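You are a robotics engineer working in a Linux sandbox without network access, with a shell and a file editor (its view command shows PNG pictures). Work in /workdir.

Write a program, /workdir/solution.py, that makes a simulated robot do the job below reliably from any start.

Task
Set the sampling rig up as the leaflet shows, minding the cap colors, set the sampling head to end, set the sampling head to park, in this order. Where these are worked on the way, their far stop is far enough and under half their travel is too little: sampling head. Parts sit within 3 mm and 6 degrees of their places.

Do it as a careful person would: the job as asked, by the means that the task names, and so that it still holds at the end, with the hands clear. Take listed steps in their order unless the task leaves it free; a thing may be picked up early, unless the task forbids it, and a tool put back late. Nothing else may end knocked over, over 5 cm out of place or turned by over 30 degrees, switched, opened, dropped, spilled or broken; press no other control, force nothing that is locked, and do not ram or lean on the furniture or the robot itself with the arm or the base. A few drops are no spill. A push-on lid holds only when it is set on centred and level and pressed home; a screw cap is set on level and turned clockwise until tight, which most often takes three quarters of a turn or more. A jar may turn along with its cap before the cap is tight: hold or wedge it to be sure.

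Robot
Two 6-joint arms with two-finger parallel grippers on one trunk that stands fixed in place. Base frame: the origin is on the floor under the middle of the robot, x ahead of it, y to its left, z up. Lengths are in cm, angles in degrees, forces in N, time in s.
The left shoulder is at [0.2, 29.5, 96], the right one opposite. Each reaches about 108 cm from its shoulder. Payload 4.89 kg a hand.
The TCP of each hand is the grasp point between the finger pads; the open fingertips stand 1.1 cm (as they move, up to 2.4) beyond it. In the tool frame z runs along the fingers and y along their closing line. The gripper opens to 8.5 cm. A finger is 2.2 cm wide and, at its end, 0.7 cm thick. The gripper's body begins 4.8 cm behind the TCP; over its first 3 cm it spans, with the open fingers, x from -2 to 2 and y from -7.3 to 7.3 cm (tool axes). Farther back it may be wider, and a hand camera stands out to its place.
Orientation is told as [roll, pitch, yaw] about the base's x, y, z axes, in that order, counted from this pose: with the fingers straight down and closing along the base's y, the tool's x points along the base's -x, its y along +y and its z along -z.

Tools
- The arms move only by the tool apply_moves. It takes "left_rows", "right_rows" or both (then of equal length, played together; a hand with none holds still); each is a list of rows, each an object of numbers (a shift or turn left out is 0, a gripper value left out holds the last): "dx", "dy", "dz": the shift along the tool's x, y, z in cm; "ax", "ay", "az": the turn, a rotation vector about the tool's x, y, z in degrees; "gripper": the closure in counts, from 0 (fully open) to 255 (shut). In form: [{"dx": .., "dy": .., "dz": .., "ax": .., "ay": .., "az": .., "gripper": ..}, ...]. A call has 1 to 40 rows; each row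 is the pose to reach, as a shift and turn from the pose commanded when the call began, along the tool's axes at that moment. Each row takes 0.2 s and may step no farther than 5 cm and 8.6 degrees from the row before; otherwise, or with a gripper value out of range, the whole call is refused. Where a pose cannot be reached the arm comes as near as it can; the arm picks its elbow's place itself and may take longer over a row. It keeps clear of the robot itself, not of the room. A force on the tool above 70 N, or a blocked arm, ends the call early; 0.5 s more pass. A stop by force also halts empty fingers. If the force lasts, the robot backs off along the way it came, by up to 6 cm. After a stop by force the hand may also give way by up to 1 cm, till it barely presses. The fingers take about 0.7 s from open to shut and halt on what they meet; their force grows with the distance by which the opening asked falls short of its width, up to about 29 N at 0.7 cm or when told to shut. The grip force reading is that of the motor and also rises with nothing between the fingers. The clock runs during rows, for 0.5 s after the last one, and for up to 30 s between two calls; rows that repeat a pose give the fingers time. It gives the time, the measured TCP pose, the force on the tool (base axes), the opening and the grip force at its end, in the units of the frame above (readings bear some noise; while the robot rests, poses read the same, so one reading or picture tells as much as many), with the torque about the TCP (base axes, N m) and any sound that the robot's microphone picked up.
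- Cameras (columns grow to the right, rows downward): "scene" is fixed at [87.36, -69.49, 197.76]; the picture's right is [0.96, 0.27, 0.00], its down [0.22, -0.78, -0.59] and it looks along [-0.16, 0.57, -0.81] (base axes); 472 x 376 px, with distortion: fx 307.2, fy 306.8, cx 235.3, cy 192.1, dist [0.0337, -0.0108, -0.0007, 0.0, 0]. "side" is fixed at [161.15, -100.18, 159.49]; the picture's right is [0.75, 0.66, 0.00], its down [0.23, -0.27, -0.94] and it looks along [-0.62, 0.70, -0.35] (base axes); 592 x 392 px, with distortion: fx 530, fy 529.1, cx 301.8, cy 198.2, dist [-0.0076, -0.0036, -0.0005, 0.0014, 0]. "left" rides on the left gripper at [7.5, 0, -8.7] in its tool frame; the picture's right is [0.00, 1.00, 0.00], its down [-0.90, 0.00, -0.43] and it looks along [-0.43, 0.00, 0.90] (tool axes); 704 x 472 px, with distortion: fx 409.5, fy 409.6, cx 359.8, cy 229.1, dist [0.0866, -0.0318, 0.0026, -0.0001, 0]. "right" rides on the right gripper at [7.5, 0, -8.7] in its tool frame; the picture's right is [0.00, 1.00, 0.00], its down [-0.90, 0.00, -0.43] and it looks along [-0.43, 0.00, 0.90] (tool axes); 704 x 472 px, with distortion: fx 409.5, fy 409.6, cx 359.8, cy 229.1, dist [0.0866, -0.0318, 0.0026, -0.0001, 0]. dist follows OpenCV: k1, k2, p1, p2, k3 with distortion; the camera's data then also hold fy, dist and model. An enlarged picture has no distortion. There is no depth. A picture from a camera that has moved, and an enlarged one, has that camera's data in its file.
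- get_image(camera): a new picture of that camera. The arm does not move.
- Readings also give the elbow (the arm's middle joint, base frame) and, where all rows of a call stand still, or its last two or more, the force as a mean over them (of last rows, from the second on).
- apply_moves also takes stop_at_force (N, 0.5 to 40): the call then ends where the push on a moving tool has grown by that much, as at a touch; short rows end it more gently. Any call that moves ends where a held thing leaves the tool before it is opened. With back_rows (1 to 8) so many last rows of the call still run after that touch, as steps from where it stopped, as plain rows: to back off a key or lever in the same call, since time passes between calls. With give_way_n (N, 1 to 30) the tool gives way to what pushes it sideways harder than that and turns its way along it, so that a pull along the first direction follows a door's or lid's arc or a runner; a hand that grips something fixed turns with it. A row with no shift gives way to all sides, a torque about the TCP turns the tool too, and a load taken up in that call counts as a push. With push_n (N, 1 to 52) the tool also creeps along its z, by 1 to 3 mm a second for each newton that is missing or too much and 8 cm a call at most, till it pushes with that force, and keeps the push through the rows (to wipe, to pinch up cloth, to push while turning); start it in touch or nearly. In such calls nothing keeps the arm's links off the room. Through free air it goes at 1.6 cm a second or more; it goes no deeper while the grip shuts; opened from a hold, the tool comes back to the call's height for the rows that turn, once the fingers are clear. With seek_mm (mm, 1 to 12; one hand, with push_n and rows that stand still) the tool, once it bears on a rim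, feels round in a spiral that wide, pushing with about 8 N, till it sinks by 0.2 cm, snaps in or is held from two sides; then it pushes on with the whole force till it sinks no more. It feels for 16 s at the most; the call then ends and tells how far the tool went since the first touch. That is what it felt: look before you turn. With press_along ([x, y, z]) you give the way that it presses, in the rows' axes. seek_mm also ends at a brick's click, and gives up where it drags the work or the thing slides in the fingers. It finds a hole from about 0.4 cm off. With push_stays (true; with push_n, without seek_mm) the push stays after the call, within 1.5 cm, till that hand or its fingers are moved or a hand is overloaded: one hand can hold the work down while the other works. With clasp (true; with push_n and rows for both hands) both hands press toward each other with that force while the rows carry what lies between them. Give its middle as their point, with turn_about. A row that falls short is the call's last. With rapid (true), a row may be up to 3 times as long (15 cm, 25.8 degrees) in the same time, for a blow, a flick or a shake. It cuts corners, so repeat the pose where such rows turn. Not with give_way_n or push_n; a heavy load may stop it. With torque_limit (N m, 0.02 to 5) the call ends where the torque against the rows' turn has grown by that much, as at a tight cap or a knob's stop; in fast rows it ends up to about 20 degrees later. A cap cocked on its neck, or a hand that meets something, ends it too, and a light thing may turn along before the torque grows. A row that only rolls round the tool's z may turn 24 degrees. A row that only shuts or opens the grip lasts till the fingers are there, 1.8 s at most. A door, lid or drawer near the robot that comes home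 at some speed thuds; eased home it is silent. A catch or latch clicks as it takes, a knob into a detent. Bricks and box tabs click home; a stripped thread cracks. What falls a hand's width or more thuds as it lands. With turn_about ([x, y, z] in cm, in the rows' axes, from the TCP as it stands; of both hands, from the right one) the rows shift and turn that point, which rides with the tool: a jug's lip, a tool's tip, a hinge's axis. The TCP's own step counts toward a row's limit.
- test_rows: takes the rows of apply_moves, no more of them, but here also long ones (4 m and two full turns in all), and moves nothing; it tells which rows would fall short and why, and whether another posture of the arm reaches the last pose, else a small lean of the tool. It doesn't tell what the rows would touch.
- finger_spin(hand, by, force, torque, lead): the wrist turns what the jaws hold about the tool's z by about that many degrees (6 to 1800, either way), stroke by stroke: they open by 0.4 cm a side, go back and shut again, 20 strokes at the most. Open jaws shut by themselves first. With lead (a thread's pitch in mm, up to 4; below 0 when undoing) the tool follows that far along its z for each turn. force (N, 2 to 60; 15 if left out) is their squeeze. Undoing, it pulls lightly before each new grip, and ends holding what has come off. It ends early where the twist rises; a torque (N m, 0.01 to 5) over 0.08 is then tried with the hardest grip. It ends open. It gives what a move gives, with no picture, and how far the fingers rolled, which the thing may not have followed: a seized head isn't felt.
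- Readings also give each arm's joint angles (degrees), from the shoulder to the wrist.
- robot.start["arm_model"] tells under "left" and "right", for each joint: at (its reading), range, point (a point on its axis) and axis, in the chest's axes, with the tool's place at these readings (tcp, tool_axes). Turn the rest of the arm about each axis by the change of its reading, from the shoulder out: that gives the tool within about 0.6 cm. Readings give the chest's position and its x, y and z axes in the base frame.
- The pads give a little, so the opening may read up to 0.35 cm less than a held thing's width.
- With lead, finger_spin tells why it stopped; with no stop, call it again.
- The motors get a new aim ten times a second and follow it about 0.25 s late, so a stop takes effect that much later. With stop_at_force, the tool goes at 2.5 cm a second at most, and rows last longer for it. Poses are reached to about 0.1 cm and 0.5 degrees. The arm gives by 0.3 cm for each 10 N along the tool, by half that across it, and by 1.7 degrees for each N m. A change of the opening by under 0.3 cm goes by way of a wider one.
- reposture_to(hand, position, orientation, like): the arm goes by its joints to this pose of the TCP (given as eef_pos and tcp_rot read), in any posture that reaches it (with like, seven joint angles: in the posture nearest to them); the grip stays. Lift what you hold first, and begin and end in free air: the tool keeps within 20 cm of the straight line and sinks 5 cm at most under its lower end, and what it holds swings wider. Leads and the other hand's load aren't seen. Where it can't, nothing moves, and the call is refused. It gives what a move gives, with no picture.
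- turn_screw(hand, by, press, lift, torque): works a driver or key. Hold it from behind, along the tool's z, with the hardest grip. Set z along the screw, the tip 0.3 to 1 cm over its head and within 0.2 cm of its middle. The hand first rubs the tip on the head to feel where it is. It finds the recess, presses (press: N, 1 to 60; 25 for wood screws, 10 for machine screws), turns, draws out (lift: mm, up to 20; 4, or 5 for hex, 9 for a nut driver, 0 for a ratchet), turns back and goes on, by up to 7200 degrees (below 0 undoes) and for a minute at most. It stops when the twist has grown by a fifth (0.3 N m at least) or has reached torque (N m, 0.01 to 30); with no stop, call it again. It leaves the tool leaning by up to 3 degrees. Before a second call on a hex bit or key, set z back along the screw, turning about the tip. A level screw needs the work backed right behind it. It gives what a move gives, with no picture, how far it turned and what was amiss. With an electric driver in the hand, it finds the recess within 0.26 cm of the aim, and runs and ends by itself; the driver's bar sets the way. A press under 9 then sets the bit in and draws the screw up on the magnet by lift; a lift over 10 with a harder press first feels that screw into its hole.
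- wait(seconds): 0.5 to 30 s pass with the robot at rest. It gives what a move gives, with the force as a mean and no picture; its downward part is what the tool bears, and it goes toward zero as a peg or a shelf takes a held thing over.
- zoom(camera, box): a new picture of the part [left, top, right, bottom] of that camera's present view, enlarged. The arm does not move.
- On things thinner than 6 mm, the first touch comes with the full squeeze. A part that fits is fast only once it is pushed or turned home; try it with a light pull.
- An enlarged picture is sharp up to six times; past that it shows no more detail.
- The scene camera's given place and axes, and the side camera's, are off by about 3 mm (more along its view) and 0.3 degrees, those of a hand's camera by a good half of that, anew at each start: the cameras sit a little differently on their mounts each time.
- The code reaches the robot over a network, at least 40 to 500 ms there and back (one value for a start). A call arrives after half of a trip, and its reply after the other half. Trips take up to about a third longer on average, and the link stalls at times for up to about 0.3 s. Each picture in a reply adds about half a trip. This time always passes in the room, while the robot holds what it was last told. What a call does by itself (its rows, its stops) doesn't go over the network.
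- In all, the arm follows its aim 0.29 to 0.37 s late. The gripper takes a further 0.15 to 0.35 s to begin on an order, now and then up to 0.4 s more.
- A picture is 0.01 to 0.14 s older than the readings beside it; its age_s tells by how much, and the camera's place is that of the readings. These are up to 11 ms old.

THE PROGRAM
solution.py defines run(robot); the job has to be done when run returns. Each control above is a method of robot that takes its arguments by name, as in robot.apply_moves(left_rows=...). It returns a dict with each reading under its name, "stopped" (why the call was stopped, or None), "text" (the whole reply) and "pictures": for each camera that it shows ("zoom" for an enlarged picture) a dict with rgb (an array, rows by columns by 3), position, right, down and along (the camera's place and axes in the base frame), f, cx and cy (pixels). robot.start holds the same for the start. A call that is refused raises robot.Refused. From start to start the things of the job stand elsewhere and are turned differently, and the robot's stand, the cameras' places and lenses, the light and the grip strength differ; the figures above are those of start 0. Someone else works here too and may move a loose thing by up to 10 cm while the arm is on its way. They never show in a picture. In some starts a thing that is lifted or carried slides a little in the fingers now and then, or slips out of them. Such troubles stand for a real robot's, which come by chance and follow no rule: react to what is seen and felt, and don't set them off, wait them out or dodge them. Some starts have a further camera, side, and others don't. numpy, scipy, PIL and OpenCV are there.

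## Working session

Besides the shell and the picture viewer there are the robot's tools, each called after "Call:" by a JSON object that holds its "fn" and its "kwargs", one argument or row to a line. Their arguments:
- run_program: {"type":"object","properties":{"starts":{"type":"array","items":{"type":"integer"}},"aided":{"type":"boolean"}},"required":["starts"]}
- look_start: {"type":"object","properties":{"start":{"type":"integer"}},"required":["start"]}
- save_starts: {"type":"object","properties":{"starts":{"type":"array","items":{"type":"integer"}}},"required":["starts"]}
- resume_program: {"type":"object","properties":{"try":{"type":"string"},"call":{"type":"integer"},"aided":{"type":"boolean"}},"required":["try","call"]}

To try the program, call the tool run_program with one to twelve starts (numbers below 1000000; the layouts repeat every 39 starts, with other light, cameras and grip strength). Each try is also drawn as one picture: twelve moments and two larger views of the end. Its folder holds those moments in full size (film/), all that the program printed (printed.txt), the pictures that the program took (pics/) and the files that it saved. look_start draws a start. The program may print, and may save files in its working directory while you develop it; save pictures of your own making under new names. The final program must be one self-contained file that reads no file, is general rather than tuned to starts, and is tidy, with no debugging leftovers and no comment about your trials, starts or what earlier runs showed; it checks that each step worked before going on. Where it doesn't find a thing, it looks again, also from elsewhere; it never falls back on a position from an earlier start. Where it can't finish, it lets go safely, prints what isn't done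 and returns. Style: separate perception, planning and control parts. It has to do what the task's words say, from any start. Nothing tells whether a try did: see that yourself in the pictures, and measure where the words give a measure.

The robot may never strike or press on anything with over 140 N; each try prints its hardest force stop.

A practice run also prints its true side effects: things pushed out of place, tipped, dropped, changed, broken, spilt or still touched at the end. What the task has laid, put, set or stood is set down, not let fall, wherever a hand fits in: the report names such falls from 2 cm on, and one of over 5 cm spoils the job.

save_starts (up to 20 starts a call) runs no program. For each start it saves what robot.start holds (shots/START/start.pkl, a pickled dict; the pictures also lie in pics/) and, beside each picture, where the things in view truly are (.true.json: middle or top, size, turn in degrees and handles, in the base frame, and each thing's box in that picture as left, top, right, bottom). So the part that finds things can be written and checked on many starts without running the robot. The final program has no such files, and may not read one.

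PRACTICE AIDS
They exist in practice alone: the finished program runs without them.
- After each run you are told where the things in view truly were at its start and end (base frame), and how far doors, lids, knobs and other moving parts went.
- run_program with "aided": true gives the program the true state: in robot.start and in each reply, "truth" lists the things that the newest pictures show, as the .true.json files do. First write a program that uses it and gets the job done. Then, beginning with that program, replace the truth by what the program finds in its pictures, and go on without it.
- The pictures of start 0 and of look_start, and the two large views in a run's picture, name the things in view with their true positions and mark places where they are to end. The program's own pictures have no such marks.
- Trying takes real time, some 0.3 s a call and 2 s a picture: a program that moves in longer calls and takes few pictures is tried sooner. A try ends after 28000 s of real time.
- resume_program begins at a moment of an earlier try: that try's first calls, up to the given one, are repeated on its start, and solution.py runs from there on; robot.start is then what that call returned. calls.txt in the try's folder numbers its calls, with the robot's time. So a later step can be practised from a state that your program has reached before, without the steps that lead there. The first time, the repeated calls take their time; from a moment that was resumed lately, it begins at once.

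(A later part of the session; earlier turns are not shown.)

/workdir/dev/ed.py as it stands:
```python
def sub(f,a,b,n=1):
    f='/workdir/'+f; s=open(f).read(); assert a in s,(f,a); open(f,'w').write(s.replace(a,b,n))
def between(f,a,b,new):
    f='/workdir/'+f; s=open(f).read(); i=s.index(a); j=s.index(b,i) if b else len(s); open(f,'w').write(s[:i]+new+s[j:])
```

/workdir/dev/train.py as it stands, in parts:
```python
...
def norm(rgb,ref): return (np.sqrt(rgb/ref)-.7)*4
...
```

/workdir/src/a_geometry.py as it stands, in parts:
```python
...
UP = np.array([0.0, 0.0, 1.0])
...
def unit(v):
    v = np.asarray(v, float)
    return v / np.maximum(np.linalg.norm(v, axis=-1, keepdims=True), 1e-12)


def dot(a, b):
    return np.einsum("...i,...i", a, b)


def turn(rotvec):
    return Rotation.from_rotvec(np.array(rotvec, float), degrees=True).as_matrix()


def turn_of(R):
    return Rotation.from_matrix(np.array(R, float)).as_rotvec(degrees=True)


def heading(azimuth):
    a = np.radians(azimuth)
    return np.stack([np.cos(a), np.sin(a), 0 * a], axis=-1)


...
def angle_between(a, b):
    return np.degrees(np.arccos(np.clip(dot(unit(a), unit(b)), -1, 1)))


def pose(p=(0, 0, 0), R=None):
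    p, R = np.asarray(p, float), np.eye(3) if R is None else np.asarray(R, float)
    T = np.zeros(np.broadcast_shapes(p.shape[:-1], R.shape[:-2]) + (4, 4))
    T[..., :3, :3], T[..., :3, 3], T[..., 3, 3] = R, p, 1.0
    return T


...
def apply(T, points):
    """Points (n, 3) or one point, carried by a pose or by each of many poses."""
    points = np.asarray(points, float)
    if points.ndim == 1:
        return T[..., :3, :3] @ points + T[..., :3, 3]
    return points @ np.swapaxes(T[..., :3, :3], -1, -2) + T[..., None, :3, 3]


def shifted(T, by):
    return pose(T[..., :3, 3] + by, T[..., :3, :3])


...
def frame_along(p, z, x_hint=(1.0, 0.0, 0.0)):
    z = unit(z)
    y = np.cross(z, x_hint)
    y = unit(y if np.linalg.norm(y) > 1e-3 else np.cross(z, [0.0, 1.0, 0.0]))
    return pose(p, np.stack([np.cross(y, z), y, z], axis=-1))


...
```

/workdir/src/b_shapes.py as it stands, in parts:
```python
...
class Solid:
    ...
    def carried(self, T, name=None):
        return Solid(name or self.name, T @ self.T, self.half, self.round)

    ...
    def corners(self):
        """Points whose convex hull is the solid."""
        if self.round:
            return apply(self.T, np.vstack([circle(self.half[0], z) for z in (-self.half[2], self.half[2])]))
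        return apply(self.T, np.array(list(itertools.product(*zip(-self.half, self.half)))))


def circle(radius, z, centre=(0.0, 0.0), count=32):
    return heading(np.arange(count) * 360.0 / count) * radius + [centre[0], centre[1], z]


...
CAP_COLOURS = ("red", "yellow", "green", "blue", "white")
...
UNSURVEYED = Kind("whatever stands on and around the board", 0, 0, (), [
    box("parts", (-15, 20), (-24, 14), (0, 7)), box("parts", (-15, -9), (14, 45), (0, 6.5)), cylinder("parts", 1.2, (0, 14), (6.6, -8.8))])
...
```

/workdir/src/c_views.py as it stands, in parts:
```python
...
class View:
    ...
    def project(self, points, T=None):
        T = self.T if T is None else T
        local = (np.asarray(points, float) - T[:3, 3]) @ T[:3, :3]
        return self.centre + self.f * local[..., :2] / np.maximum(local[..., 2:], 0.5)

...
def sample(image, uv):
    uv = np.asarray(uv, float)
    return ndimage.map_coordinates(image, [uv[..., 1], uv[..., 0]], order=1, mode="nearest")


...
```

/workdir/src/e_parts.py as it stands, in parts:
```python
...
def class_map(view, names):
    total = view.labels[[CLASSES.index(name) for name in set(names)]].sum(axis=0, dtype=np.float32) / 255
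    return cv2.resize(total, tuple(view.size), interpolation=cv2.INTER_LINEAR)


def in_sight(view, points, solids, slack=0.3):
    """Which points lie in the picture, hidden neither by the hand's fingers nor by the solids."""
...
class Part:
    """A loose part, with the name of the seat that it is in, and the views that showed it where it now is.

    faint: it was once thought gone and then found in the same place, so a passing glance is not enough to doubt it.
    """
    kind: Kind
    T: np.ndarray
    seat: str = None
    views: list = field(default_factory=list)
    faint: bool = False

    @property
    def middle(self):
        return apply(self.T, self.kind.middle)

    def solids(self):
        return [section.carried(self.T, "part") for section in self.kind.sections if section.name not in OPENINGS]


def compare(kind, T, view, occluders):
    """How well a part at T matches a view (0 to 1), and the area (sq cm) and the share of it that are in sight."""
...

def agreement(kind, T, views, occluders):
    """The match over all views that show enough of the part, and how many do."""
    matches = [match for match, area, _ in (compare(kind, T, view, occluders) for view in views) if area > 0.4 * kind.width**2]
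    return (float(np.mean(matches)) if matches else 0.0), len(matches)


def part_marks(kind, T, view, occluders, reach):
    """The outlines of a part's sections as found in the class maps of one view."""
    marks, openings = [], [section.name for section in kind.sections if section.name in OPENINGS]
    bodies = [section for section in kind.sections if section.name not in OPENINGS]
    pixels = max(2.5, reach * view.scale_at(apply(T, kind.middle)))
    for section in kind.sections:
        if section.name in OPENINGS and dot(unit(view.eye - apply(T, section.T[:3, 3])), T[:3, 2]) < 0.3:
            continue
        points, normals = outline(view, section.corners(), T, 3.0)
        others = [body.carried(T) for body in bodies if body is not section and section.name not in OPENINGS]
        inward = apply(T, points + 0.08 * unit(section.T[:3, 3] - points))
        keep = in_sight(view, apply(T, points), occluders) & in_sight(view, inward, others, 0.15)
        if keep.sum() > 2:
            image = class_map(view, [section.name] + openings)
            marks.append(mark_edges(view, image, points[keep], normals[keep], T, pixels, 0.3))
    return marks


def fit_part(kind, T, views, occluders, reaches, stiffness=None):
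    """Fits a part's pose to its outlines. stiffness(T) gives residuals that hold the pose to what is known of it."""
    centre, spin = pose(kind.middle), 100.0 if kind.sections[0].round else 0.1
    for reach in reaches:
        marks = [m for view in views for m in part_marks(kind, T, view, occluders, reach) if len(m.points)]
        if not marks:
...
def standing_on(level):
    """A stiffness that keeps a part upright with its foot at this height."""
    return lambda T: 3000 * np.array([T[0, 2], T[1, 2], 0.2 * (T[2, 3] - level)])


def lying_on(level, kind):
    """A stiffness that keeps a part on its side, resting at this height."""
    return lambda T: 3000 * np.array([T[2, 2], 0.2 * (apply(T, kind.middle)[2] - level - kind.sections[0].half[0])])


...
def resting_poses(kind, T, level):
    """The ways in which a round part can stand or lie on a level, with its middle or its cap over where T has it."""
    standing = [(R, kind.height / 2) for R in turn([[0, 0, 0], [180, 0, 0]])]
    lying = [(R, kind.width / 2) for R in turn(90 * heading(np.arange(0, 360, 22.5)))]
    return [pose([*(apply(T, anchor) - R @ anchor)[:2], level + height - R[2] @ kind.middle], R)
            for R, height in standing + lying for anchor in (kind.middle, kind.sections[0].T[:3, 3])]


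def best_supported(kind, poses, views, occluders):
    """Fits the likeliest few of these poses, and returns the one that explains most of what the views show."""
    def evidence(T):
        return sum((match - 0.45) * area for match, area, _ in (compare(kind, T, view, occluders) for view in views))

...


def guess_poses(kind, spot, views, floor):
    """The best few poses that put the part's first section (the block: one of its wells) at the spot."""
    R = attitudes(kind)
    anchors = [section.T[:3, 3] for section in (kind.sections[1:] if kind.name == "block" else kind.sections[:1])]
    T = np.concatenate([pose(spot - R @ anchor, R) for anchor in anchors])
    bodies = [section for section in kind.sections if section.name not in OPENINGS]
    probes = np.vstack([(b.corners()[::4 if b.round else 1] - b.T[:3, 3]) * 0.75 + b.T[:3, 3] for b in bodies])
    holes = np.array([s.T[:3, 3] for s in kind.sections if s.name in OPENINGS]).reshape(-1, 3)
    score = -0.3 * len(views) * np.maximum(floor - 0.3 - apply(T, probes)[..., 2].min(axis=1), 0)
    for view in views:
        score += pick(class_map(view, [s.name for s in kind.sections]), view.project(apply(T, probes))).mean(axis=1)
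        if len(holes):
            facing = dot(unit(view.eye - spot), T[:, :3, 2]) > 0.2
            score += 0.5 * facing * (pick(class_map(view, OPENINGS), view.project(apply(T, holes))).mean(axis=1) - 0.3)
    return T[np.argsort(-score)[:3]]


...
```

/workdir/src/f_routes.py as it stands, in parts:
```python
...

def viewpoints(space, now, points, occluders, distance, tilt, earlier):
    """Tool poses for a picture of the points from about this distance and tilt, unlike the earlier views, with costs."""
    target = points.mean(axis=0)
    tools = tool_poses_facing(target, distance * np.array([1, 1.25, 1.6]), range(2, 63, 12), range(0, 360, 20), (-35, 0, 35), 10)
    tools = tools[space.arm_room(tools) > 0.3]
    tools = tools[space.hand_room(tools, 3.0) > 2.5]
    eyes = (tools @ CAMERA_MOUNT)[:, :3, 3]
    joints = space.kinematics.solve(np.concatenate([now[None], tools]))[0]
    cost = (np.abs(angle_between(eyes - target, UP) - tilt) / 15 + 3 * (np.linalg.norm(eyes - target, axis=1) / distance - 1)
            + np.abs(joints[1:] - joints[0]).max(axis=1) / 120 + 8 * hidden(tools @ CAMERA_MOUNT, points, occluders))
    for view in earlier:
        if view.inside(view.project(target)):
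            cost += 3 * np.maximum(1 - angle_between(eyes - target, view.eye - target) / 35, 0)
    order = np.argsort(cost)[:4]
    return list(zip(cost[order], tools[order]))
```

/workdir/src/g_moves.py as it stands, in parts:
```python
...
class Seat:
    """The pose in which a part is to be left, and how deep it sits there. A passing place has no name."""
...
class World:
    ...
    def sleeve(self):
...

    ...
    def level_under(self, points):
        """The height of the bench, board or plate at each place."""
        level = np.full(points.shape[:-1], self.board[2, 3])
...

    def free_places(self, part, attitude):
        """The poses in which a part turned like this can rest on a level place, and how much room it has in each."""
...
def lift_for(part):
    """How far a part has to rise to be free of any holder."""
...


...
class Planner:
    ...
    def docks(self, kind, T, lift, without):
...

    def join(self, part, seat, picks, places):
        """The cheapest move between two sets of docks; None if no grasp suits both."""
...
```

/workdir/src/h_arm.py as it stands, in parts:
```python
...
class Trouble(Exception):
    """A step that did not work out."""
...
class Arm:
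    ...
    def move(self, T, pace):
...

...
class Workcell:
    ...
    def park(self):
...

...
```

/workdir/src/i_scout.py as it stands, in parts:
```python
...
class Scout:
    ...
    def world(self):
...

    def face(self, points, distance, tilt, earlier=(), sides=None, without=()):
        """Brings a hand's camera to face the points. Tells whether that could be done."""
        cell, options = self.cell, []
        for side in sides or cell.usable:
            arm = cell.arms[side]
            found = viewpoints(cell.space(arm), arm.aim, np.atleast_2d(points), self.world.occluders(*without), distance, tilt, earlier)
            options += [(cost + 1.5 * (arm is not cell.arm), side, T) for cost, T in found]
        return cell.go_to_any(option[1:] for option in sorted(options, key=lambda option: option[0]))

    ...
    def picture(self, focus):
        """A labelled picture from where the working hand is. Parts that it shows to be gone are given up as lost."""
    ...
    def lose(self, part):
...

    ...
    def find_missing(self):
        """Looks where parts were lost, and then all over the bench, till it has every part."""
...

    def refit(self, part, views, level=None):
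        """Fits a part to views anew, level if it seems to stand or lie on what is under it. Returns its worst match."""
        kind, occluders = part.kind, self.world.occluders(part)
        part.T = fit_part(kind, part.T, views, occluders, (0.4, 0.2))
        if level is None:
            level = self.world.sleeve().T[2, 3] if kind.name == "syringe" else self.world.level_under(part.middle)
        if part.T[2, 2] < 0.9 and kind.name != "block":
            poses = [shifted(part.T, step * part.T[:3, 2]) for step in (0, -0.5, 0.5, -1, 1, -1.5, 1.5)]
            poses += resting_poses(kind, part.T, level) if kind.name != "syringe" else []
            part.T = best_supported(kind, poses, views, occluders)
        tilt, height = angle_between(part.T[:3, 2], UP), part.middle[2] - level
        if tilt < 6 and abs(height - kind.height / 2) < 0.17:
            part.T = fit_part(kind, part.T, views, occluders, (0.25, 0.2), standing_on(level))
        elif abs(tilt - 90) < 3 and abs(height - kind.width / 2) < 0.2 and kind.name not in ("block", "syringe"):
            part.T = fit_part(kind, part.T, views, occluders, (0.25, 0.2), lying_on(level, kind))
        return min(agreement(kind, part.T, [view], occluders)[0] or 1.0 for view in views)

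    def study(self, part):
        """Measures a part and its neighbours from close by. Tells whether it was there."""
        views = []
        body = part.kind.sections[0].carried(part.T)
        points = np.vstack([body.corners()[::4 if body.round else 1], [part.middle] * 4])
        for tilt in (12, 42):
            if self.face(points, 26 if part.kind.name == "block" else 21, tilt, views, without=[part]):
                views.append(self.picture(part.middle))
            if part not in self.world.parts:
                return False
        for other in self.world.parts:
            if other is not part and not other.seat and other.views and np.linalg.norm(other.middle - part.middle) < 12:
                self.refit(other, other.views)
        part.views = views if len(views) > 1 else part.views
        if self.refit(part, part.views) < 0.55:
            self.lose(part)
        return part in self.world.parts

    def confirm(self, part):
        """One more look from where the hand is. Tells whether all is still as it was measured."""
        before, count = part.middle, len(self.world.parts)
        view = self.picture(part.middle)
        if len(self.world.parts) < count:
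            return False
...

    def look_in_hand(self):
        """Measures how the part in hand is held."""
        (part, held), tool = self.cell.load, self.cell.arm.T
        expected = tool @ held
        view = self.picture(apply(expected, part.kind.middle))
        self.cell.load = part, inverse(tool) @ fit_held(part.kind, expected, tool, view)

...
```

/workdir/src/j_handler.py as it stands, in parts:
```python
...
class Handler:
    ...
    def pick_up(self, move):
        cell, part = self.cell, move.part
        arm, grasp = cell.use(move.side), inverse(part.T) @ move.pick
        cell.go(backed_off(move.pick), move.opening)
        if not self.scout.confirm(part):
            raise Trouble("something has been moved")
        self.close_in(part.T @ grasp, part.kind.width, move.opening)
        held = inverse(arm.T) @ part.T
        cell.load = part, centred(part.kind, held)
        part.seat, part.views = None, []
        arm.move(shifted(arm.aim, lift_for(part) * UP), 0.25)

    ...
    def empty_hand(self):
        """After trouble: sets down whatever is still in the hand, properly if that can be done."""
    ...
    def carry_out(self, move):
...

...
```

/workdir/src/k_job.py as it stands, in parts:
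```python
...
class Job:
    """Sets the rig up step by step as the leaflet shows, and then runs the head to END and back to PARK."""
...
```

```bash
cd /workdir/dev; python3 - <<'E'
from ed import *
sub('src/f_routes.py','''def viewpoints(space, now, points, occluders, distance, tilt, earlier):
    """Tool poses for a picture of the points from about this distance and tilt, unlike the earlier views, with costs."""''',
'''def viewpoints(space, now, points, occluders, distance, tilt, axis, earlier):
    """Tool poses, with costs, for a picture of the points from about this distance and tilt to an axis, unlike the earlier."""''')
sub('src/f_routes.py','angle_between(eyes - target, UP) - tilt','angle_between(eyes - target, axis) - tilt')
sub('src/i_scout.py','''    def face(self, points, distance, tilt, earlier=(), sides=None, without=()):
        """Brings a hand's camera to face the points. Tells whether that could be done."""
        cell, options = self.cell, []
''','''    def face(self, points, distance, tilt, earlier=(), sides=None, without=(), axis=UP):
        """Brings a hand's camera to face the points. Tells whether that could be done."""
        cell, occluders, options = self.cell, self.world.occluders(*without), []
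''')
sub('src/i_scout.py','np.atleast_2d(points), self.world.occluders(*without), distance, tilt, earlier)','points, occluders, distance, tilt, axis, earlier)')

sub('src/e_parts.py','''def agreement(kind, T, views, occluders):
    """The match over all views that show enough of the part, and how many do."""
    matches = [match for match, area, _ in (compare(kind, T, view, occluders) for view in views) if area > 0.4 * kind.width**2]
    return (float(np.mean(matches)) if matches else 0.0), len(matches)
''','''def agreement(kind, T, views, occluders):
    """The match over the views that show enough of the part, and how many do.

    From some sides the block mirrors what is around it, so only its best two views count.
    """
    matches = [match for match, area, _ in (compare(kind, T, view, occluders) for view in views) if area > 0.4 * kind.width**2]
    counted = sorted(matches)[-2:] if kind.name == "block" else matches
    return (float(np.mean(counted)) if matches else 0.0), len(matches)


def openness(kind, T, views, occluders):
    """How strongly the views show a mouth (> 0) or a closed end (< 0) where a cup at T has its mouth."""
    disc, total = apply(T, circle(0.75, kind.height, count=8)), 0.0
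    for view in views:
        facing = max(dot(unit(view.eye - disc.mean(axis=0)), T[:3, 2]), 0.0)
        chances = sample(class_map(view, ["mouth"]), view.project(disc))
        total += facing**3 * np.mean((chances - 0.35) * in_sight(view, disc, occluders))
    return total


def end_for_end(kind, T):
    return T @ pose(kind.height * UP, turn([180, 0, 0]))


def right_way_round(kind, T, before, views, occluders):
    """A cup's pose with its mouth at the end that shows one; if neither does, at the end where it was before."""
    same, turned = sorted((T, end_for_end(kind, T)), key=lambda T: -dot(T[:3, 2], before[:3, 2]))
    return turned if openness(kind, turned, views, occluders) > openness(kind, same, views, occluders) + 0.04 else same
''')
between('src/i_scout.py','    def refit(self','    def look_in_hand(','''    def refit(self, part, views, level=None):
        """Fits a part to views anew, level if it seems to stand or lie on what is under it. Returns its worst match."""
        kind, occluders = part.kind, self.world.occluders(part)
        if level is None:
            level = self.world.sleeve().T[2, 3] if kind.name == "syringe" else self.world.level_under(part.middle)
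        part.T = fit_anew(kind, part.T, views, occluders, level)
        return min(agreement(kind, part.T, [view], occluders)[0] or 1.0 for view in views)

    def look_into(self, cup):
        """Pictures of both ends of a cup that lies on its side."""
        views = []
        for T in (cup.T, end_for_end(cup.kind, cup.T)):
            if self.face(apply(T, circle(0.75, cup.kind.height, count=4)), 22, 35, without=[cup], axis=T[:3, 2]):
                views.append(self.picture(cup.middle))
        return views

    def study(self, part):
        """Measures a part and its neighbours from close by, from further sides if need be. Tells whether it was there."""
        kind, before, views = part.kind, part.T, []
        body = kind.sections[0].carried(before)
        points = np.vstack([body.corners()[::4 if body.round else 1], [part.middle] * 4])
        for tilt in (12, 42, 26, 8):
            part.T = before
            if self.face(points, 26 if kind.name == "block" else 21, tilt, views, without=[part]):
                views.append(self.picture(part.middle))
            if part not in self.world.parts:
                return False
            if tilt == 12:
                continue
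            for other in self.world.parts:
                if other is not part and not other.seat and other.views and np.linalg.norm(other.middle - part.middle) < 12:
                    self.refit(other, other.views)
            if len(views) > 1:
                part.views = sorted(views, key=lambda view: -compare(kind, before, view, self.world.occluders(part))[0])[:2]
            if part.views and self.refit(part, part.views) > 0.55:
                if kind.is_cup and abs(part.T[2, 2]) < 0.7:
                    ends = self.look_into(part)
                    part.T = right_way_round(kind, part.T, part.T, ends + views, self.world.occluders(part))
                return part in self.world.parts
        self.lose(part)
        return False

    def confirm(self, part):
        """One more look from where the hand is. Tells whether all is still as it was measured."""
        before, count = part.T, len(self.world.parts)
        view = self.picture(part.middle)
        if len(self.world.parts) < count:
            return False
        if self.refit(part, [view] + [v for v in part.views if v is not view][:2]) < 0.55:
            self.lose(part)
            return False
        shift, twist = part.middle - apply(before, part.kind.middle), turn_of(part.T[:3, :3] @ before[:3, :3].T)
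        return np.linalg.norm(shift) < 0.3 and np.linalg.norm(twist) < 9

''')
sub('src/e_parts.py','''def guess_poses(kind''','''def fit_anew(kind, before, views, occluders, level):
    """A part's pose from a known one and new views, set level if it seems to stand or lie on the given height."""
    T = fit_part(kind, before, views, occluders, (0.4, 0.2))
    if T[2, 2] < 0.9 and kind.name != "block":
        poses = [shifted(T, step * T[:3, 2]) for step in (0, -0.5, 0.5, -1, 1, -1.5, 1.5)]
        T = best_supported(kind, poses + (resting_poses(kind, T, level) if kind.name != "syringe" else []), views, occluders)
    if kind.is_cup:
        T = right_way_round(kind, T, before, views if abs(T[2, 2]) > 0.7 else [], occluders)
    tilt, height = angle_between(T[:3, 2], UP), apply(T, kind.middle)[2] - level
    if min(tilt, 180 - tilt) < 6 and abs(height - kind.height / 2) < 0.17:
        T = fit_part(kind, T, views, occluders, (0.25, 0.2), standing_on(level + kind.height * (tilt > 90)))
    elif abs(tilt - 90) < 3 and abs(height - kind.width / 2) < 0.2 and kind.name not in ("block", "syringe"):
        T = fit_part(kind, T, views, occluders, (0.25, 0.2), lying_on(level, kind))
    return T if kind.name == "block" else frame_along(T[:3, 3], T[:3, 2], before[:3, 0])


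def guess_poses(kind''')
sub('src/b_shapes.py','''    @property
    def middle(self):
        return self.height / 2 * UP
''','''    @property
    def middle(self):
        return self.height / 2 * UP

    @property
    def is_cup(self):
        return self.name.endswith("cup")
''')
sub('src/j_handler.py','''        if not self.scout.confirm(part):
            raise Trouble("something has been moved")
''','''        if not self.scout.confirm(part):
            self.world.misses += [move.pick] * (part not in self.world.parts)
            raise Trouble("things are not as they were measured")
''')
E
grep -n "face(" ../src/*.py | cut -c1-170
```

```text
../src/i_scout.py:25:    def face(self, points, distance, tilt, earlier=(), sides=None, without=(), axis=UP):
../src/i_scout.py:60:                if self.face(apply(world.stage, lattice([-6, 2], [y - 6, y + 6], [0.5])[:, :3]), distance, tilt, own, [side], world.parts):
../src/i_scout.py:95:            if self.face(apply(world.head, KNOB.corners()[40::8] + 0.1 * UP), distance, tilt, views):
../src/i_scout.py:157:            if self.face(place + circle(4, 0.5, count=6), 32, tilt, views):
../src/i_scout.py:167:            if self.face(place + circle(7, 0, count=8), distance, tilt, (earlier + views)[-6:], without=unseen):
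../src/i_scout.py:195:            if self.face(apply(T, circle(0.75, cup.kind.height, count=4)), 22, 35, without=[cup], axis=T[:3, 2]):
../src/i_scout.py:206:            if self.face(points, 26 if kind.name == "block" else 21, tilt, views, without=[part]):
../src/i_scout.py:254:            if self.face(points, 22 + 0.5 * np.ptp(points, axis=0).max(), tilt, views, without=parts):
```

```bash
cd /workdir; cat dev/build.py; cat > dev/shuffle.py <<'E'
from k_job import *  # build: drop
ORDER = globals().get("ORDER", ["orange cup", "cream cup", "block", "white vial", "orange cup", "cream cup", "rinse vial", "block",
         "orange cup!", "cream cup!", "vial", "block", "vial"])
LOOKS, THEN_JOB = globals().get("LOOKS", 7), globals().get("THEN_JOB", False)
_prepare, _openness = Job.prepare, openness


def shuffle(job):
    global openness
    _prepare(job)
    if not THEN_JOB:
        openness = lambda *a: 0.0
    rng = np.random.default_rng(int(abs(job.world.stage[0, 3]) * 1e5))
    cell, scout, world = job.cell, job.scout, job.world
    for name in ORDER:
        flip, name = name.endswith("!"), name.strip("!")
        name = f"{rng.choice(CAP_COLOURS)} vial" if name == "vial" else name
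        try:
            scout.find_missing()
            options = [p for p in world.parts if p.kind.name == name]
            if not options:
                continue
            part = options[rng.integers(len(options))]
            if not scout.study(part):
                continue
            planner, move = cell.planner, None
            picks = planner.docks(part.kind, part.T, lift_for(part), [part])
            for _ in range(10):
                yaw = rng.uniform(0, 360)
                R = turn(yaw * UP) if name == "block" else turn([180, 0, 0]) if flip else frame_along(0 * UP, heading(yaw))[:3, :3]
                poses, room = world.free_places(part, R)
                for k in rng.permutation(len(poses))[:2]:
                    m = planner.join(part, Seat(poses[k]), picks, planner.docks(part.kind, poses[k], 4.0, [part]))
                    if m and m.cost < 9 and not move:
                        move = m
                if move:
                    break
            if move:
                job.handler.carry_out(move)
                if not scout.study(part):
                    continue
            views, part.faint = [], True
            for _ in range(LOOKS):
                axis = UP if rng.random() < 0.5 or name == "block" else unit(part.T[:3, 2] * rng.choice([1, 1, -1]) + 0.5 * UP)
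                tilt = rng.uniform(10, 62) if axis is UP else rng.uniform(0, 40)
                if scout.face(part.middle + circle(1, 0.5, count=4), rng.uniform(19, 36), tilt, views[-3:], without=[part], axis=axis):
                    views.append(scout.picture(part.middle))
        except Trouble as trouble:
            print(f"Trying again: {trouble}.")
            job.handler.empty_hand()
    if not THEN_JOB:
        raise Trouble("shuffled")
    print("Shuffled")
    world.parts, scout.likely, scout.lost_at, world.misses = [Part(UNSURVEYED, world.board)], [], [], []
    cell.park()
    scout.find_missing()


Job.prepare = shuffle
E
python3 dev/build.py dev/shuffle.py dev/spy.py; python3 -c "import solution"; nohup python3 dev/label2.py $(cd runs; ls -d 020_* | grep -v 112) > /tmp/label20.txt 2>&1 &
```

```text
import sys,glob,os
def build(files,out='/workdir/solution.py'):
    parts=[]
    for f in files:
        lines=[l for l in open(f).read().split('\n') if '# build: drop' not in l]
        parts.append('\n'.join(lines).strip('\n'))
    open(out,'w').write('\n\n\n'.join(parts)+'\n')
if __name__=='__main__':
    extra=sys.argv[1:]
    build(sorted(glob.glob('/workdir/src/[a-z]_*.py'))+extra)
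```

Call:
{"fn": "run_program", "kwargs": {
  "starts": [117,118,120,122,126,131,135,147],
  "aided": true
}}

```text
start 117: the program ran to its end; ended at 1870 s after 622 calls; force stops 0; side effects: none; picture: runs/021_start117/film.png
truly, at the start (base frame, cm): sampling rig stage middle [74.5, 7.5, 99.4], turned -90.0 degrees; five-well block middle [65.7, -26.7, 92.6], turned -90.0 degrees; green-capped screening vial middle [83.6, -49.3, 93.0], turned -48.0 degrees; white-capped screening vial middle [63.8, -45.6, 93.0], turned -13.0 degrees; yellow-capped screening vial middle [75.3, -37.9, 93.6], turned -7.0 degrees; red-capped screening vial middle [74.3, -19.0, 93.6], turned 90.0 degrees; blue-capped screening vial middle [69.1, -39.5, 93.6], turned -23.0 degrees; black-capped rinse vial middle [68.8, -44.4, 93.8], turned 79.0 degrees; black-capped rinse vial middle [76.5, -45.4, 93.8], turned 158.0 degrees; cream wash cup middle [85.4, -32.7, 92.8], turned -136.0 degrees; orange waste cup middle [83.6, -23.7, 93.1], turned 39.0 degrees; sampling syringe middle [79.1, -38.3, 97.8], turned -90.0 degrees; sampling head middle [75.2, 23.7, 106.9], slid to 0.0 (shut 0.0, open 32.4)
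truly, at the end (base frame, cm): sampling rig stage middle [74.5, 7.5, 99.4], turned -90.0 degrees; five-well block middle [65.7, -26.7, 92.6], turned -90.0 degrees; green-capped screening vial middle [83.6, -49.3, 93.0], turned -48.0 degrees; white-capped screening vial middle [70.6, 20.6, 92.9], turned -136.0 degrees; yellow-capped screening vial middle [75.3, -37.9, 93.6], turned -7.0 degrees; red-capped screening vial middle [79.3, -7.1, 92.8], turned 76.0 degrees; blue-capped screening vial middle [69.1, -39.5, 93.6], turned -23.0 degrees; black-capped rinse vial middle [68.8, -44.4, 93.8], turned 79.0 degrees; black-capped rinse vial middle [78.1, -1.3, 93.5], turned -98.0 degrees; cream wash cup middle [80.0, 3.9, 93.7], turned 66.0 degrees; orange waste cup middle [86.0, -25.1, 92.3], turned -92.0 degrees; sampling syringe middle [79.1, -38.3, 97.8], turned -90.0 degrees; sampling head middle [75.2, 23.7, 106.9], slid to 0.0 (shut 0.0, open 32.4)
truly, parts that move: sampling head slides from 0 (shut) to 324 (open) mm: 0 at the start, 0 to 0 on the way, 0 at the end; stir knob turns from 0 (shut) to 270 (open) degrees: 0 at the start, 0 to 0 on the way, 0 at the end; hotplate power switch turns from -12 (shut) to 12 (open) degrees: 12 at the start, 12 to 12 on the way, 12 at the end; heat knob turns from 0 (shut) to 270 (open) degrees: 0 at the start, 0 to 0 on the way, 0 at the end
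Stopped: shuffled. Not done: set the sampling rig up; set the head to END; set the head to PARK.
622 calls 267 pictures 345 s cpu 2030 s real

start 118: the program ran to its end; ended at 1404 s after 460 calls; force stops 0; side effects: none; picture: runs/021_start118/film.png
truly, at the start (base frame, cm): sampling rig stage middle [64.5, 17.5, 99.4], turned -90.0 degrees; five-well block middle [54.0, -15.6, 92.6], turned -68.0 degrees; green-capped screening vial middle [66.1, -9.1, 93.6], turned 75.0 degrees; white-capped screening vial middle [56.6, -34.0, 93.0], turned -180.0 degrees; yellow-capped screening vial middle [65.1, -16.1, 93.6], turned 150.0 degrees; red-capped screening vial middle [74.8, -25.6, 93.0], turned -19.0 degrees; blue-capped screening vial middle [51.5, 6.0, 93.0], turned 125.0 degrees; black-capped rinse vial middle [75.7, -15.7, 92.1], turned 91.0 degrees; black-capped rinse vial middle [60.9, -35.8, 93.8], turned -177.0 degrees; cream wash cup middle [52.6, -38.8, 92.8], turned -174.0 degrees; orange waste cup middle [72.7, -37.2, 92.8], turned 103.0 degrees; sampling syringe middle [69.1, -28.3, 97.8], turned -90.0 degrees; sampling head middle [65.2, 33.7, 106.9], slid to 0.0 (shut 0.0, open 32.4)
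truly, at the end (base frame, cm): sampling rig stage middle [64.5, 17.5, 99.4], turned -90.0 degrees; five-well block middle [54.0, -15.6, 92.6], turned -68.0 degrees; green-capped screening vial middle [66.1, -9.1, 93.6], turned 75.0 degrees; white-capped screening vial middle [52.7, -35.7, 91.5], turned -124.0 degrees; yellow-capped screening vial middle [51.5, -4.6, 93.0], turned -21.0 degrees; red-capped screening vial middle [74.8, -25.6, 93.0], turned -19.0 degrees; blue-capped screening vial middle [51.5, 6.0, 93.0], turned 125.0 degrees; black-capped rinse vial middle [75.7, -15.7, 92.1], turned 91.0 degrees; black-capped rinse vial middle [68.3, -36.9, 92.1], turned 129.0 degrees; cream wash cup middle [71.2, 10.6, 93.7], turned -94.0 degrees; orange waste cup middle [68.2, 16.2, 93.7], turned 15.0 degrees; sampling syringe middle [69.1, -28.3, 97.8], turned -90.0 degrees; sampling head middle [65.2, 33.7, 106.9], slid to 0.0 (shut 0.0, open 32.4)
truly, parts that move: sampling head slides from 0 (shut) to 324 (open) mm: 0 at the start, 0 to 0 on the way, 0 at the end; stir knob turns from 0 (shut) to 270 (open) degrees: 0 at the start, 0 to 0 on the way, 0 at the end; hotplate power switch turns from -12 (shut) to 12 (open) degrees: 12 at the start, 12 to 12 on the way, 12 at the end
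Stopped: shuffled. Not done: set the sampling rig up; set the head to END; set the head to PARK.
460 calls 181 pictures 259 s cpu 1612 s real

start 120: the program ran to its end; ended at 2530 s after 1068 calls; force stops 0; side effects: none; picture: runs/021_start120/film.png
truly, at the start (base frame, cm): sampling rig stage middle [74.5, 7.5, 99.4], turned -90.0 degrees; five-well block middle [65.7, -26.7, 92.6], turned -90.0 degrees; green-capped screening vial middle [84.7, -18.2, 93.0], turned 65.0 degrees; white-capped screening vial middle [72.4, -44.6, 93.0], turned 92.0 degrees; yellow-capped screening vial middle [74.7, -34.0, 93.6], turned 12.0 degrees; red-capped screening vial middle [84.4, -30.0, 93.0], turned 137.0 degrees; blue-capped screening vial middle [74.8, -28.7, 93.6], turned -69.0 degrees; black-capped rinse vial middle [66.0, -48.6, 93.8], turned -1.0 degrees; black-capped rinse vial middle [71.0, -39.2, 94.4], turned -23.0 degrees; cream wash cup middle [84.5, -22.8, 92.8], turned 33.0 degrees; orange waste cup middle [84.7, -35.8, 92.8], turned 113.0 degrees; sampling syringe middle [79.1, -38.3, 97.8], turned -90.0 degrees; sampling head middle [75.2, 23.7, 106.9], slid to 0.0 (shut 0.0, open 32.4)
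truly, at the end (base frame, cm): sampling rig stage middle [74.5, 7.5, 99.4], turned -90.0 degrees; five-well block middle [65.7, -26.5, 92.6], turned -89.0 degrees; green-capped screening vial middle [84.7, -18.2, 93.0], turned 65.0 degrees; white-capped screening vial middle [81.1, -2.6, 92.8], turned 42.0 degrees; yellow-capped screening vial middle [75.5, 20.2, 92.9], turned -12.0 degrees; red-capped screening vial middle [68.2, -47.2, 91.4], turned 127.0 degrees; blue-capped screening vial middle [74.8, -28.4, 93.6], turned -69.0 degrees; black-capped rinse vial middle [78.0, 6.0, 93.5], turned -71.0 degrees; black-capped rinse vial middle [71.1, -38.9, 94.4], turned -22.0 degrees; cream wash cup middle [80.1, -42.0, 92.3], turned 88.0 degrees; orange waste cup middle [81.2, -45.2, 92.8], turned 77.0 degrees; sampling syringe middle [79.1, -37.9, 97.8], turned -89.0 degrees; sampling head middle [75.2, 23.7, 106.9], slid to 0.0 (shut 0.0, open 32.4)
truly, parts that move: sampling head slides from 0 (shut) to 324 (open) mm: 0 at the start, 0 to 0 on the way, 0 at the end; stir knob turns from 0 (shut) to 270 (open) degrees: 0 at the start, 0 to 0 on the way, 0 at the end; hotplate power switch turns from -12 (shut) to 12 (open) degrees: 12 at the start, 12 to 12 on the way, 12 at the end
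Stopped: shuffled. Not done: set the sampling rig up; set the head to END; set the head to PARK.
1068 calls 483 pictures 508 s cpu 2823 s real

start 122: the program ran to its end; ended at 2081 s after 767 calls; force stops 0; side effects: none; picture: runs/021_start122/film.png
truly, at the start (base frame, cm): sampling rig stage middle [69.5, 17.5, 99.4], turned -90.0 degrees; five-well block middle [60.7, -16.7, 92.6], turned -90.0 degrees; green-capped screening vial middle [78.5, -36.4, 93.0], turned -34.0 degrees; white-capped screening vial middle [69.0, -19.5, 93.6], turned -166.0 degrees; yellow-capped screening vial middle [77.4, -9.3, 93.6], turned -171.0 degrees; red-capped screening vial middle [67.4, -37.7, 93.0], turned 94.0 degrees; blue-capped screening vial middle [63.4, -26.9, 93.6], turned 73.0 degrees; black-capped rinse vial middle [69.9, -29.4, 94.4], turned -2.0 degrees; black-capped rinse vial middle [62.9, -37.4, 93.8], turned -47.0 degrees; cream wash cup middle [80.4, -16.7, 92.8], turned 112.0 degrees; orange waste cup middle [73.9, -36.7, 92.8], turned 26.0 degrees; sampling syringe middle [74.1, -28.3, 97.8], turned -90.0 degrees; sampling head middle [70.2, 33.7, 106.9], slid to 0.0 (shut 0.0, open 32.4)
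truly, at the end (base frame, cm): sampling rig stage middle [69.5, 17.5, 99.4], turned -90.0 degrees; five-well block middle [60.7, -16.7, 92.6], turned -90.0 degrees; green-capped screening vial middle [63.3, -33.6, 91.5], turned 94.0 degrees; white-capped screening vial middle [75.8, 19.4, 92.9], turned 100.0 degrees; yellow-capped screening vial middle [77.4, -9.3, 93.6], turned -171.0 degrees; red-capped screening vial middle [80.0, -18.5, 91.4], turned -12.0 degrees; blue-capped screening vial middle [63.4, -26.9, 93.6], turned 73.0 degrees; black-capped rinse vial middle [69.9, -29.4, 94.4], turned -2.0 degrees; black-capped rinse vial middle [65.1, 31.7, 93.5], turned -164.0 degrees; cream wash cup middle [73.8, 7.6, 93.7], turned -111.0 degrees; orange waste cup middle [76.1, 30.2, 94.2], turned 116.0 degrees; sampling syringe middle [74.1, -28.3, 97.8], turned -90.0 degrees; sampling head middle [70.2, 33.7, 106.9], slid to 0.0 (shut 0.0, open 32.4)
truly, parts that move: sampling head slides from 0 (shut) to 324 (open) mm: 0 at the start, 0 to 0 on the way, 0 at the end; stir knob turns from 0 (shut) to 270 (open) degrees: 0 at the start, 0 to 0 on the way, 0 at the end; hotplate power switch turns from -12 (shut) to 12 (open) degrees: 12 at the start, 12 to 12 on the way, 12 at the end
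Stopped: shuffled. Not done: set the sampling rig up; set the head to END; set the head to PARK.
767 calls 328 pictures 401 s cpu 2320 s real

start 126: the program ran to its end; ended at 2496 s after 985 calls; force stops 0; side effects: none; picture: runs/021_start126/film.png
truly, at the start (base frame, cm): sampling rig stage middle [69.5, 17.5, 99.4], turned -90.0 degrees; five-well block middle [61.9, -16.4, 92.6], turned -91.0 degrees; green-capped screening vial middle [71.2, -18.4, 93.6], turned 108.0 degrees; white-capped screening vial middle [56.3, -38.6, 93.0], turned -5.0 degrees; yellow-capped screening vial middle [55.4, -12.9, 93.0], turned 31.0 degrees; red-capped screening vial middle [56.3, 4.9, 93.0], turned 161.0 degrees; blue-capped screening vial middle [60.0, -38.4, 93.0], turned 152.0 degrees; black-capped rinse vial middle [55.8, -1.8, 93.8], turned -153.0 degrees; black-capped rinse vial middle [66.4, -29.5, 94.4], turned -84.0 degrees; cream wash cup middle [68.2, -35.1, 92.8], turned 146.0 degrees; orange waste cup middle [76.1, -35.0, 92.8], turned -61.0 degrees; sampling syringe middle [75.2, -28.2, 97.8], turned -91.0 degrees; sampling head middle [70.2, 33.7, 106.9], slid to 0.0 (shut 0.0, open 32.4)
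truly, at the end (base frame, cm): sampling rig stage middle [69.5, 17.5, 99.4], turned -90.0 degrees; five-well block middle [62.0, -17.4, 92.6], turned -93.0 degrees; green-capped screening vial middle [71.2, -18.4, 93.6], turned 108.0 degrees; white-capped screening vial middle [73.8, -1.8, 92.9], turned 172.0 degrees; yellow-capped screening vial middle [55.4, -12.9, 93.0], turned 31.0 degrees; red-capped screening vial middle [63.0, 30.5, 92.9], turned 117.0 degrees; blue-capped screening vial middle [73.2, 20.6, 92.8], turned 133.0 degrees; black-capped rinse vial middle [55.8, -1.8, 93.8], turned -153.0 degrees; black-capped rinse vial middle [68.9, -35.2, 92.1], turned -80.0 degrees; cream wash cup middle [73.3, 15.5, 93.7], turned -102.0 degrees; orange waste cup middle [70.8, -0.5, 93.7], turned 17.0 degrees; sampling syringe middle [75.1, -28.2, 97.8], turned -91.0 degrees; sampling head middle [70.2, 33.7, 106.9], slid to 0.0 (shut 0.0, open 32.4)
truly, parts that move: sampling head slides from 0 (shut) to 324 (open) mm: 0 at the start, 0 to 0 on the way, 0 at the end; stir knob turns from 0 (shut) to 270 (open) degrees: 0 at the start, 0 to 0 on the way, 0 at the end; hotplate power switch turns from -12 (shut) to 12 (open) degrees: 12 at the start, 12 to 12 on the way, 12 at the end
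Stopped: shuffled. Not done: set the sampling rig up; set the head to END; set the head to PARK.
985 calls 438 pictures 439 s cpu 2616 s real

start 131: the program ran to its end; ended at 2066 s after 816 calls; force stops 0; side effects: none; picture: runs/021_start131/film.png
truly, at the start (base frame, cm): sampling rig stage middle [71.0, 2.7, 99.4], turned 93.0 degrees; five-well block middle [60.7, -31.7, 92.6], turned -90.0 degrees; green-capped screening vial middle [60.2, -50.0, 93.0], turned 63.0 degrees; white-capped screening vial middle [57.3, -17.8, 93.0], turned 168.0 degrees; yellow-capped screening vial middle [66.9, -53.5, 93.0], turned -19.0 degrees; red-capped screening vial middle [79.9, -30.1, 93.0], turned -52.0 degrees; blue-capped screening vial middle [68.9, -36.3, 93.6], turned -68.0 degrees; black-capped rinse vial middle [70.1, -30.7, 94.4], turned -115.0 degrees; black-capped rinse vial middle [69.5, -24.3, 94.4], turned -150.0 degrees; cream wash cup middle [79.7, -39.5, 92.8], turned 134.0 degrees; orange waste cup middle [77.0, -51.8, 92.8], turned -107.0 degrees; sampling syringe middle [74.1, -43.3, 97.8], turned -90.0 degrees; sampling head middle [71.2, -13.5, 106.9], slid to 0.0 (shut 0.0, open 32.4)
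truly, at the end (base frame, cm): sampling rig stage middle [71.0, 2.7, 99.4], turned 93.0 degrees; five-well block middle [60.7, -31.7, 92.6], turned -90.0 degrees; green-capped screening vial middle [60.2, -50.0, 93.0], turned 63.0 degrees; white-capped screening vial middle [79.7, -52.3, 91.5], turned -133.0 degrees; yellow-capped screening vial middle [64.6, 9.0, 92.9], turned -73.0 degrees; red-capped screening vial middle [74.7, -51.3, 91.5], turned 148.0 degrees; blue-capped screening vial middle [68.9, -36.3, 93.6], turned -68.0 degrees; black-capped rinse vial middle [70.1, -30.7, 94.4], turned -115.0 degrees; black-capped rinse vial middle [57.3, -6.0, 93.8], turned -146.0 degrees; cream wash cup middle [72.0, -48.0, 92.3], turned -61.0 degrees; orange waste cup middle [65.0, 16.9, 94.2], turned -167.0 degrees; sampling syringe middle [74.1, -43.3, 97.8], turned -90.0 degrees; sampling head middle [71.2, -13.5, 106.9], slid to 0.0 (shut 0.0, open 32.4)
truly, parts that move: sampling head slides from 0 (shut) to 324 (open) mm: 0 at the start, 0 to 0 on the way, 0 at the end; hotplate power switch turns from -12 (shut) to 12 (open) degrees: 12 at the start, 12 to 12 on the way, 12 at the end
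Stopped: shuffled. Not done: set the sampling rig up; set the head to END; set the head to PARK.
816 calls 358 pictures 419 s cpu 2396 s real

start 135: the program ran to its end; ended at 1739 s after 645 calls; force stops 0; side effects: none; picture: runs/021_start135/film.png
truly, at the start (base frame, cm): sampling rig stage middle [54.5, 17.5, 99.4], turned -90.0 degrees; five-well block middle [45.7, -16.7, 92.6], turned -90.0 degrees; green-capped screening vial middle [64.4, -15.5, 93.0], turned -105.0 degrees; white-capped screening vial middle [40.9, 10.9, 93.0], turned 176.0 degrees; yellow-capped screening vial middle [62.4, -31.9, 93.0], turned 131.0 degrees; red-capped screening vial middle [42.6, -37.2, 93.0], turned -86.0 degrees; blue-capped screening vial middle [65.3, -8.9, 93.0], turned 169.0 degrees; black-capped rinse vial middle [41.1, -28.6, 93.8], turned 159.0 degrees; black-capped rinse vial middle [50.3, -37.8, 93.8], turned -141.0 degrees; cream wash cup middle [54.0, -32.6, 93.1], turned 102.0 degrees; orange waste cup middle [60.8, -36.4, 92.8], turned 176.0 degrees; sampling syringe middle [59.1, -28.3, 97.8], turned -90.0 degrees; sampling head middle [55.2, 33.7, 106.9], slid to 0.0 (shut 0.0, open 32.4)
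truly, at the end (base frame, cm): sampling rig stage middle [54.5, 17.5, 99.4], turned -90.0 degrees; five-well block middle [45.7, -16.7, 92.6], turned -90.0 degrees; green-capped screening vial middle [64.5, -18.0, 91.5], turned 14.0 degrees; white-capped screening vial middle [56.0, -37.0, 91.5], turned -158.0 degrees; yellow-capped screening vial middle [59.0, 14.9, 92.9], turned 144.0 degrees; red-capped screening vial middle [42.6, -37.2, 93.0], turned -86.0 degrees; blue-capped screening vial middle [65.3, -8.9, 93.0], turned 169.0 degrees; black-capped rinse vial middle [55.5, -0.5, 93.5], turned 176.0 degrees; black-capped rinse vial middle [50.3, -37.8, 93.8], turned -141.0 degrees; cream wash cup middle [55.9, 25.9, 93.7], turned -28.0 degrees; orange waste cup middle [47.3, 27.1, 94.2], turned -91.0 degrees; sampling syringe middle [59.1, -28.3, 97.8], turned -90.0 degrees; sampling head middle [55.2, 33.7, 106.9], slid to 0.0 (shut 0.0, open 32.4)
truly, parts that move: sampling head slides from 0 (shut) to 324 (open) mm: 0 at the start, 0 to 0 on the way, 0 at the end; stir knob turns from 0 (shut) to 270 (open) degrees: 0 at the start, 0 to 0 on the way, 0 at the end; hotplate power switch turns from -12 (shut) to 12 (open) degrees: 12 at the start, 12 to 12 on the way, 12 at the end
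Stopped: shuffled. Not done: set the sampling rig up; set the head to END; set the head to PARK.
645 calls 284 pictures 344 s cpu 2007 s real

start 147: the program ran to its end; ended at 2585 s after 1104 calls; force stops 0; side effects: none; picture: runs/021_start147/film.png
truly, at the start (base frame, cm): sampling rig stage middle [64.5, 2.5, 99.4], turned -90.0 degrees; five-well block middle [75.3, -31.1, 92.3], turned -96.0 degrees; green-capped screening vial middle [51.7, -18.2, 93.0], turned 102.0 degrees; white-capped screening vial middle [51.6, -42.7, 93.0], turned -16.0 degrees; yellow-capped screening vial middle [53.1, -29.9, 93.6], turned -171.0 degrees; red-capped screening vial middle [51.7, -11.1, 93.0], turned 12.0 degrees; blue-capped screening vial middle [62.7, -51.5, 93.0], turned -178.0 degrees; black-capped rinse vial middle [51.8, -50.1, 93.8], turned 47.0 degrees; black-capped rinse vial middle [66.8, -51.1, 93.8], turned 79.0 degrees; cream wash cup middle [57.2, -34.3, 93.4], turned 94.0 degrees; orange waste cup middle [65.1, -31.5, 93.4], turned -23.0 degrees; sampling syringe middle [69.1, -43.3, 97.8], turned -90.0 degrees; sampling head middle [65.2, 18.7, 106.9], slid to 0.0 (shut 0.0, open 32.4)
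truly, at the end (base frame, cm): sampling rig stage middle [64.5, 2.5, 99.4], turned -90.0 degrees; five-well block middle [77.0, -29.9, 92.0], turned -87.0 degrees; green-capped screening vial middle [51.7, -18.2, 93.0], turned 102.0 degrees; white-capped screening vial middle [71.4, 0.1, 92.8], turned -62.0 degrees; yellow-capped screening vial middle [70.1, -4.9, 92.8], turned -114.0 degrees; red-capped screening vial middle [51.7, -11.1, 93.0], turned 12.0 degrees; blue-capped screening vial middle [57.8, 16.5, 92.9], turned 96.0 degrees; black-capped rinse vial middle [51.8, -50.1, 93.8], turned 47.0 degrees; black-capped rinse vial middle [67.6, -50.7, 92.1], turned -130.0 degrees; cream wash cup middle [67.3, -9.0, 93.7], turned -169.0 degrees; orange waste cup middle [76.5, -41.2, 92.8], turned 59.0 degrees; sampling syringe middle [69.1, -43.3, 97.8], turned -90.0 degrees; sampling head middle [65.2, 18.7, 106.9], slid to 0.0 (shut 0.0, open 32.4)
truly, parts that move: sampling head slides from 0 (shut) to 324 (open) mm: 0 at the start, 0 to 0 on the way, 0 at the end; stir knob turns from 0 (shut) to 270 (open) degrees: 0 at the start, 0 to 0 on the way, 0 at the end
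Stopped: shuffled. Not done: set the sampling rig up; set the head to END; set the head to PARK.
1104 calls 507 pictures 522 s cpu 2868 s real
```

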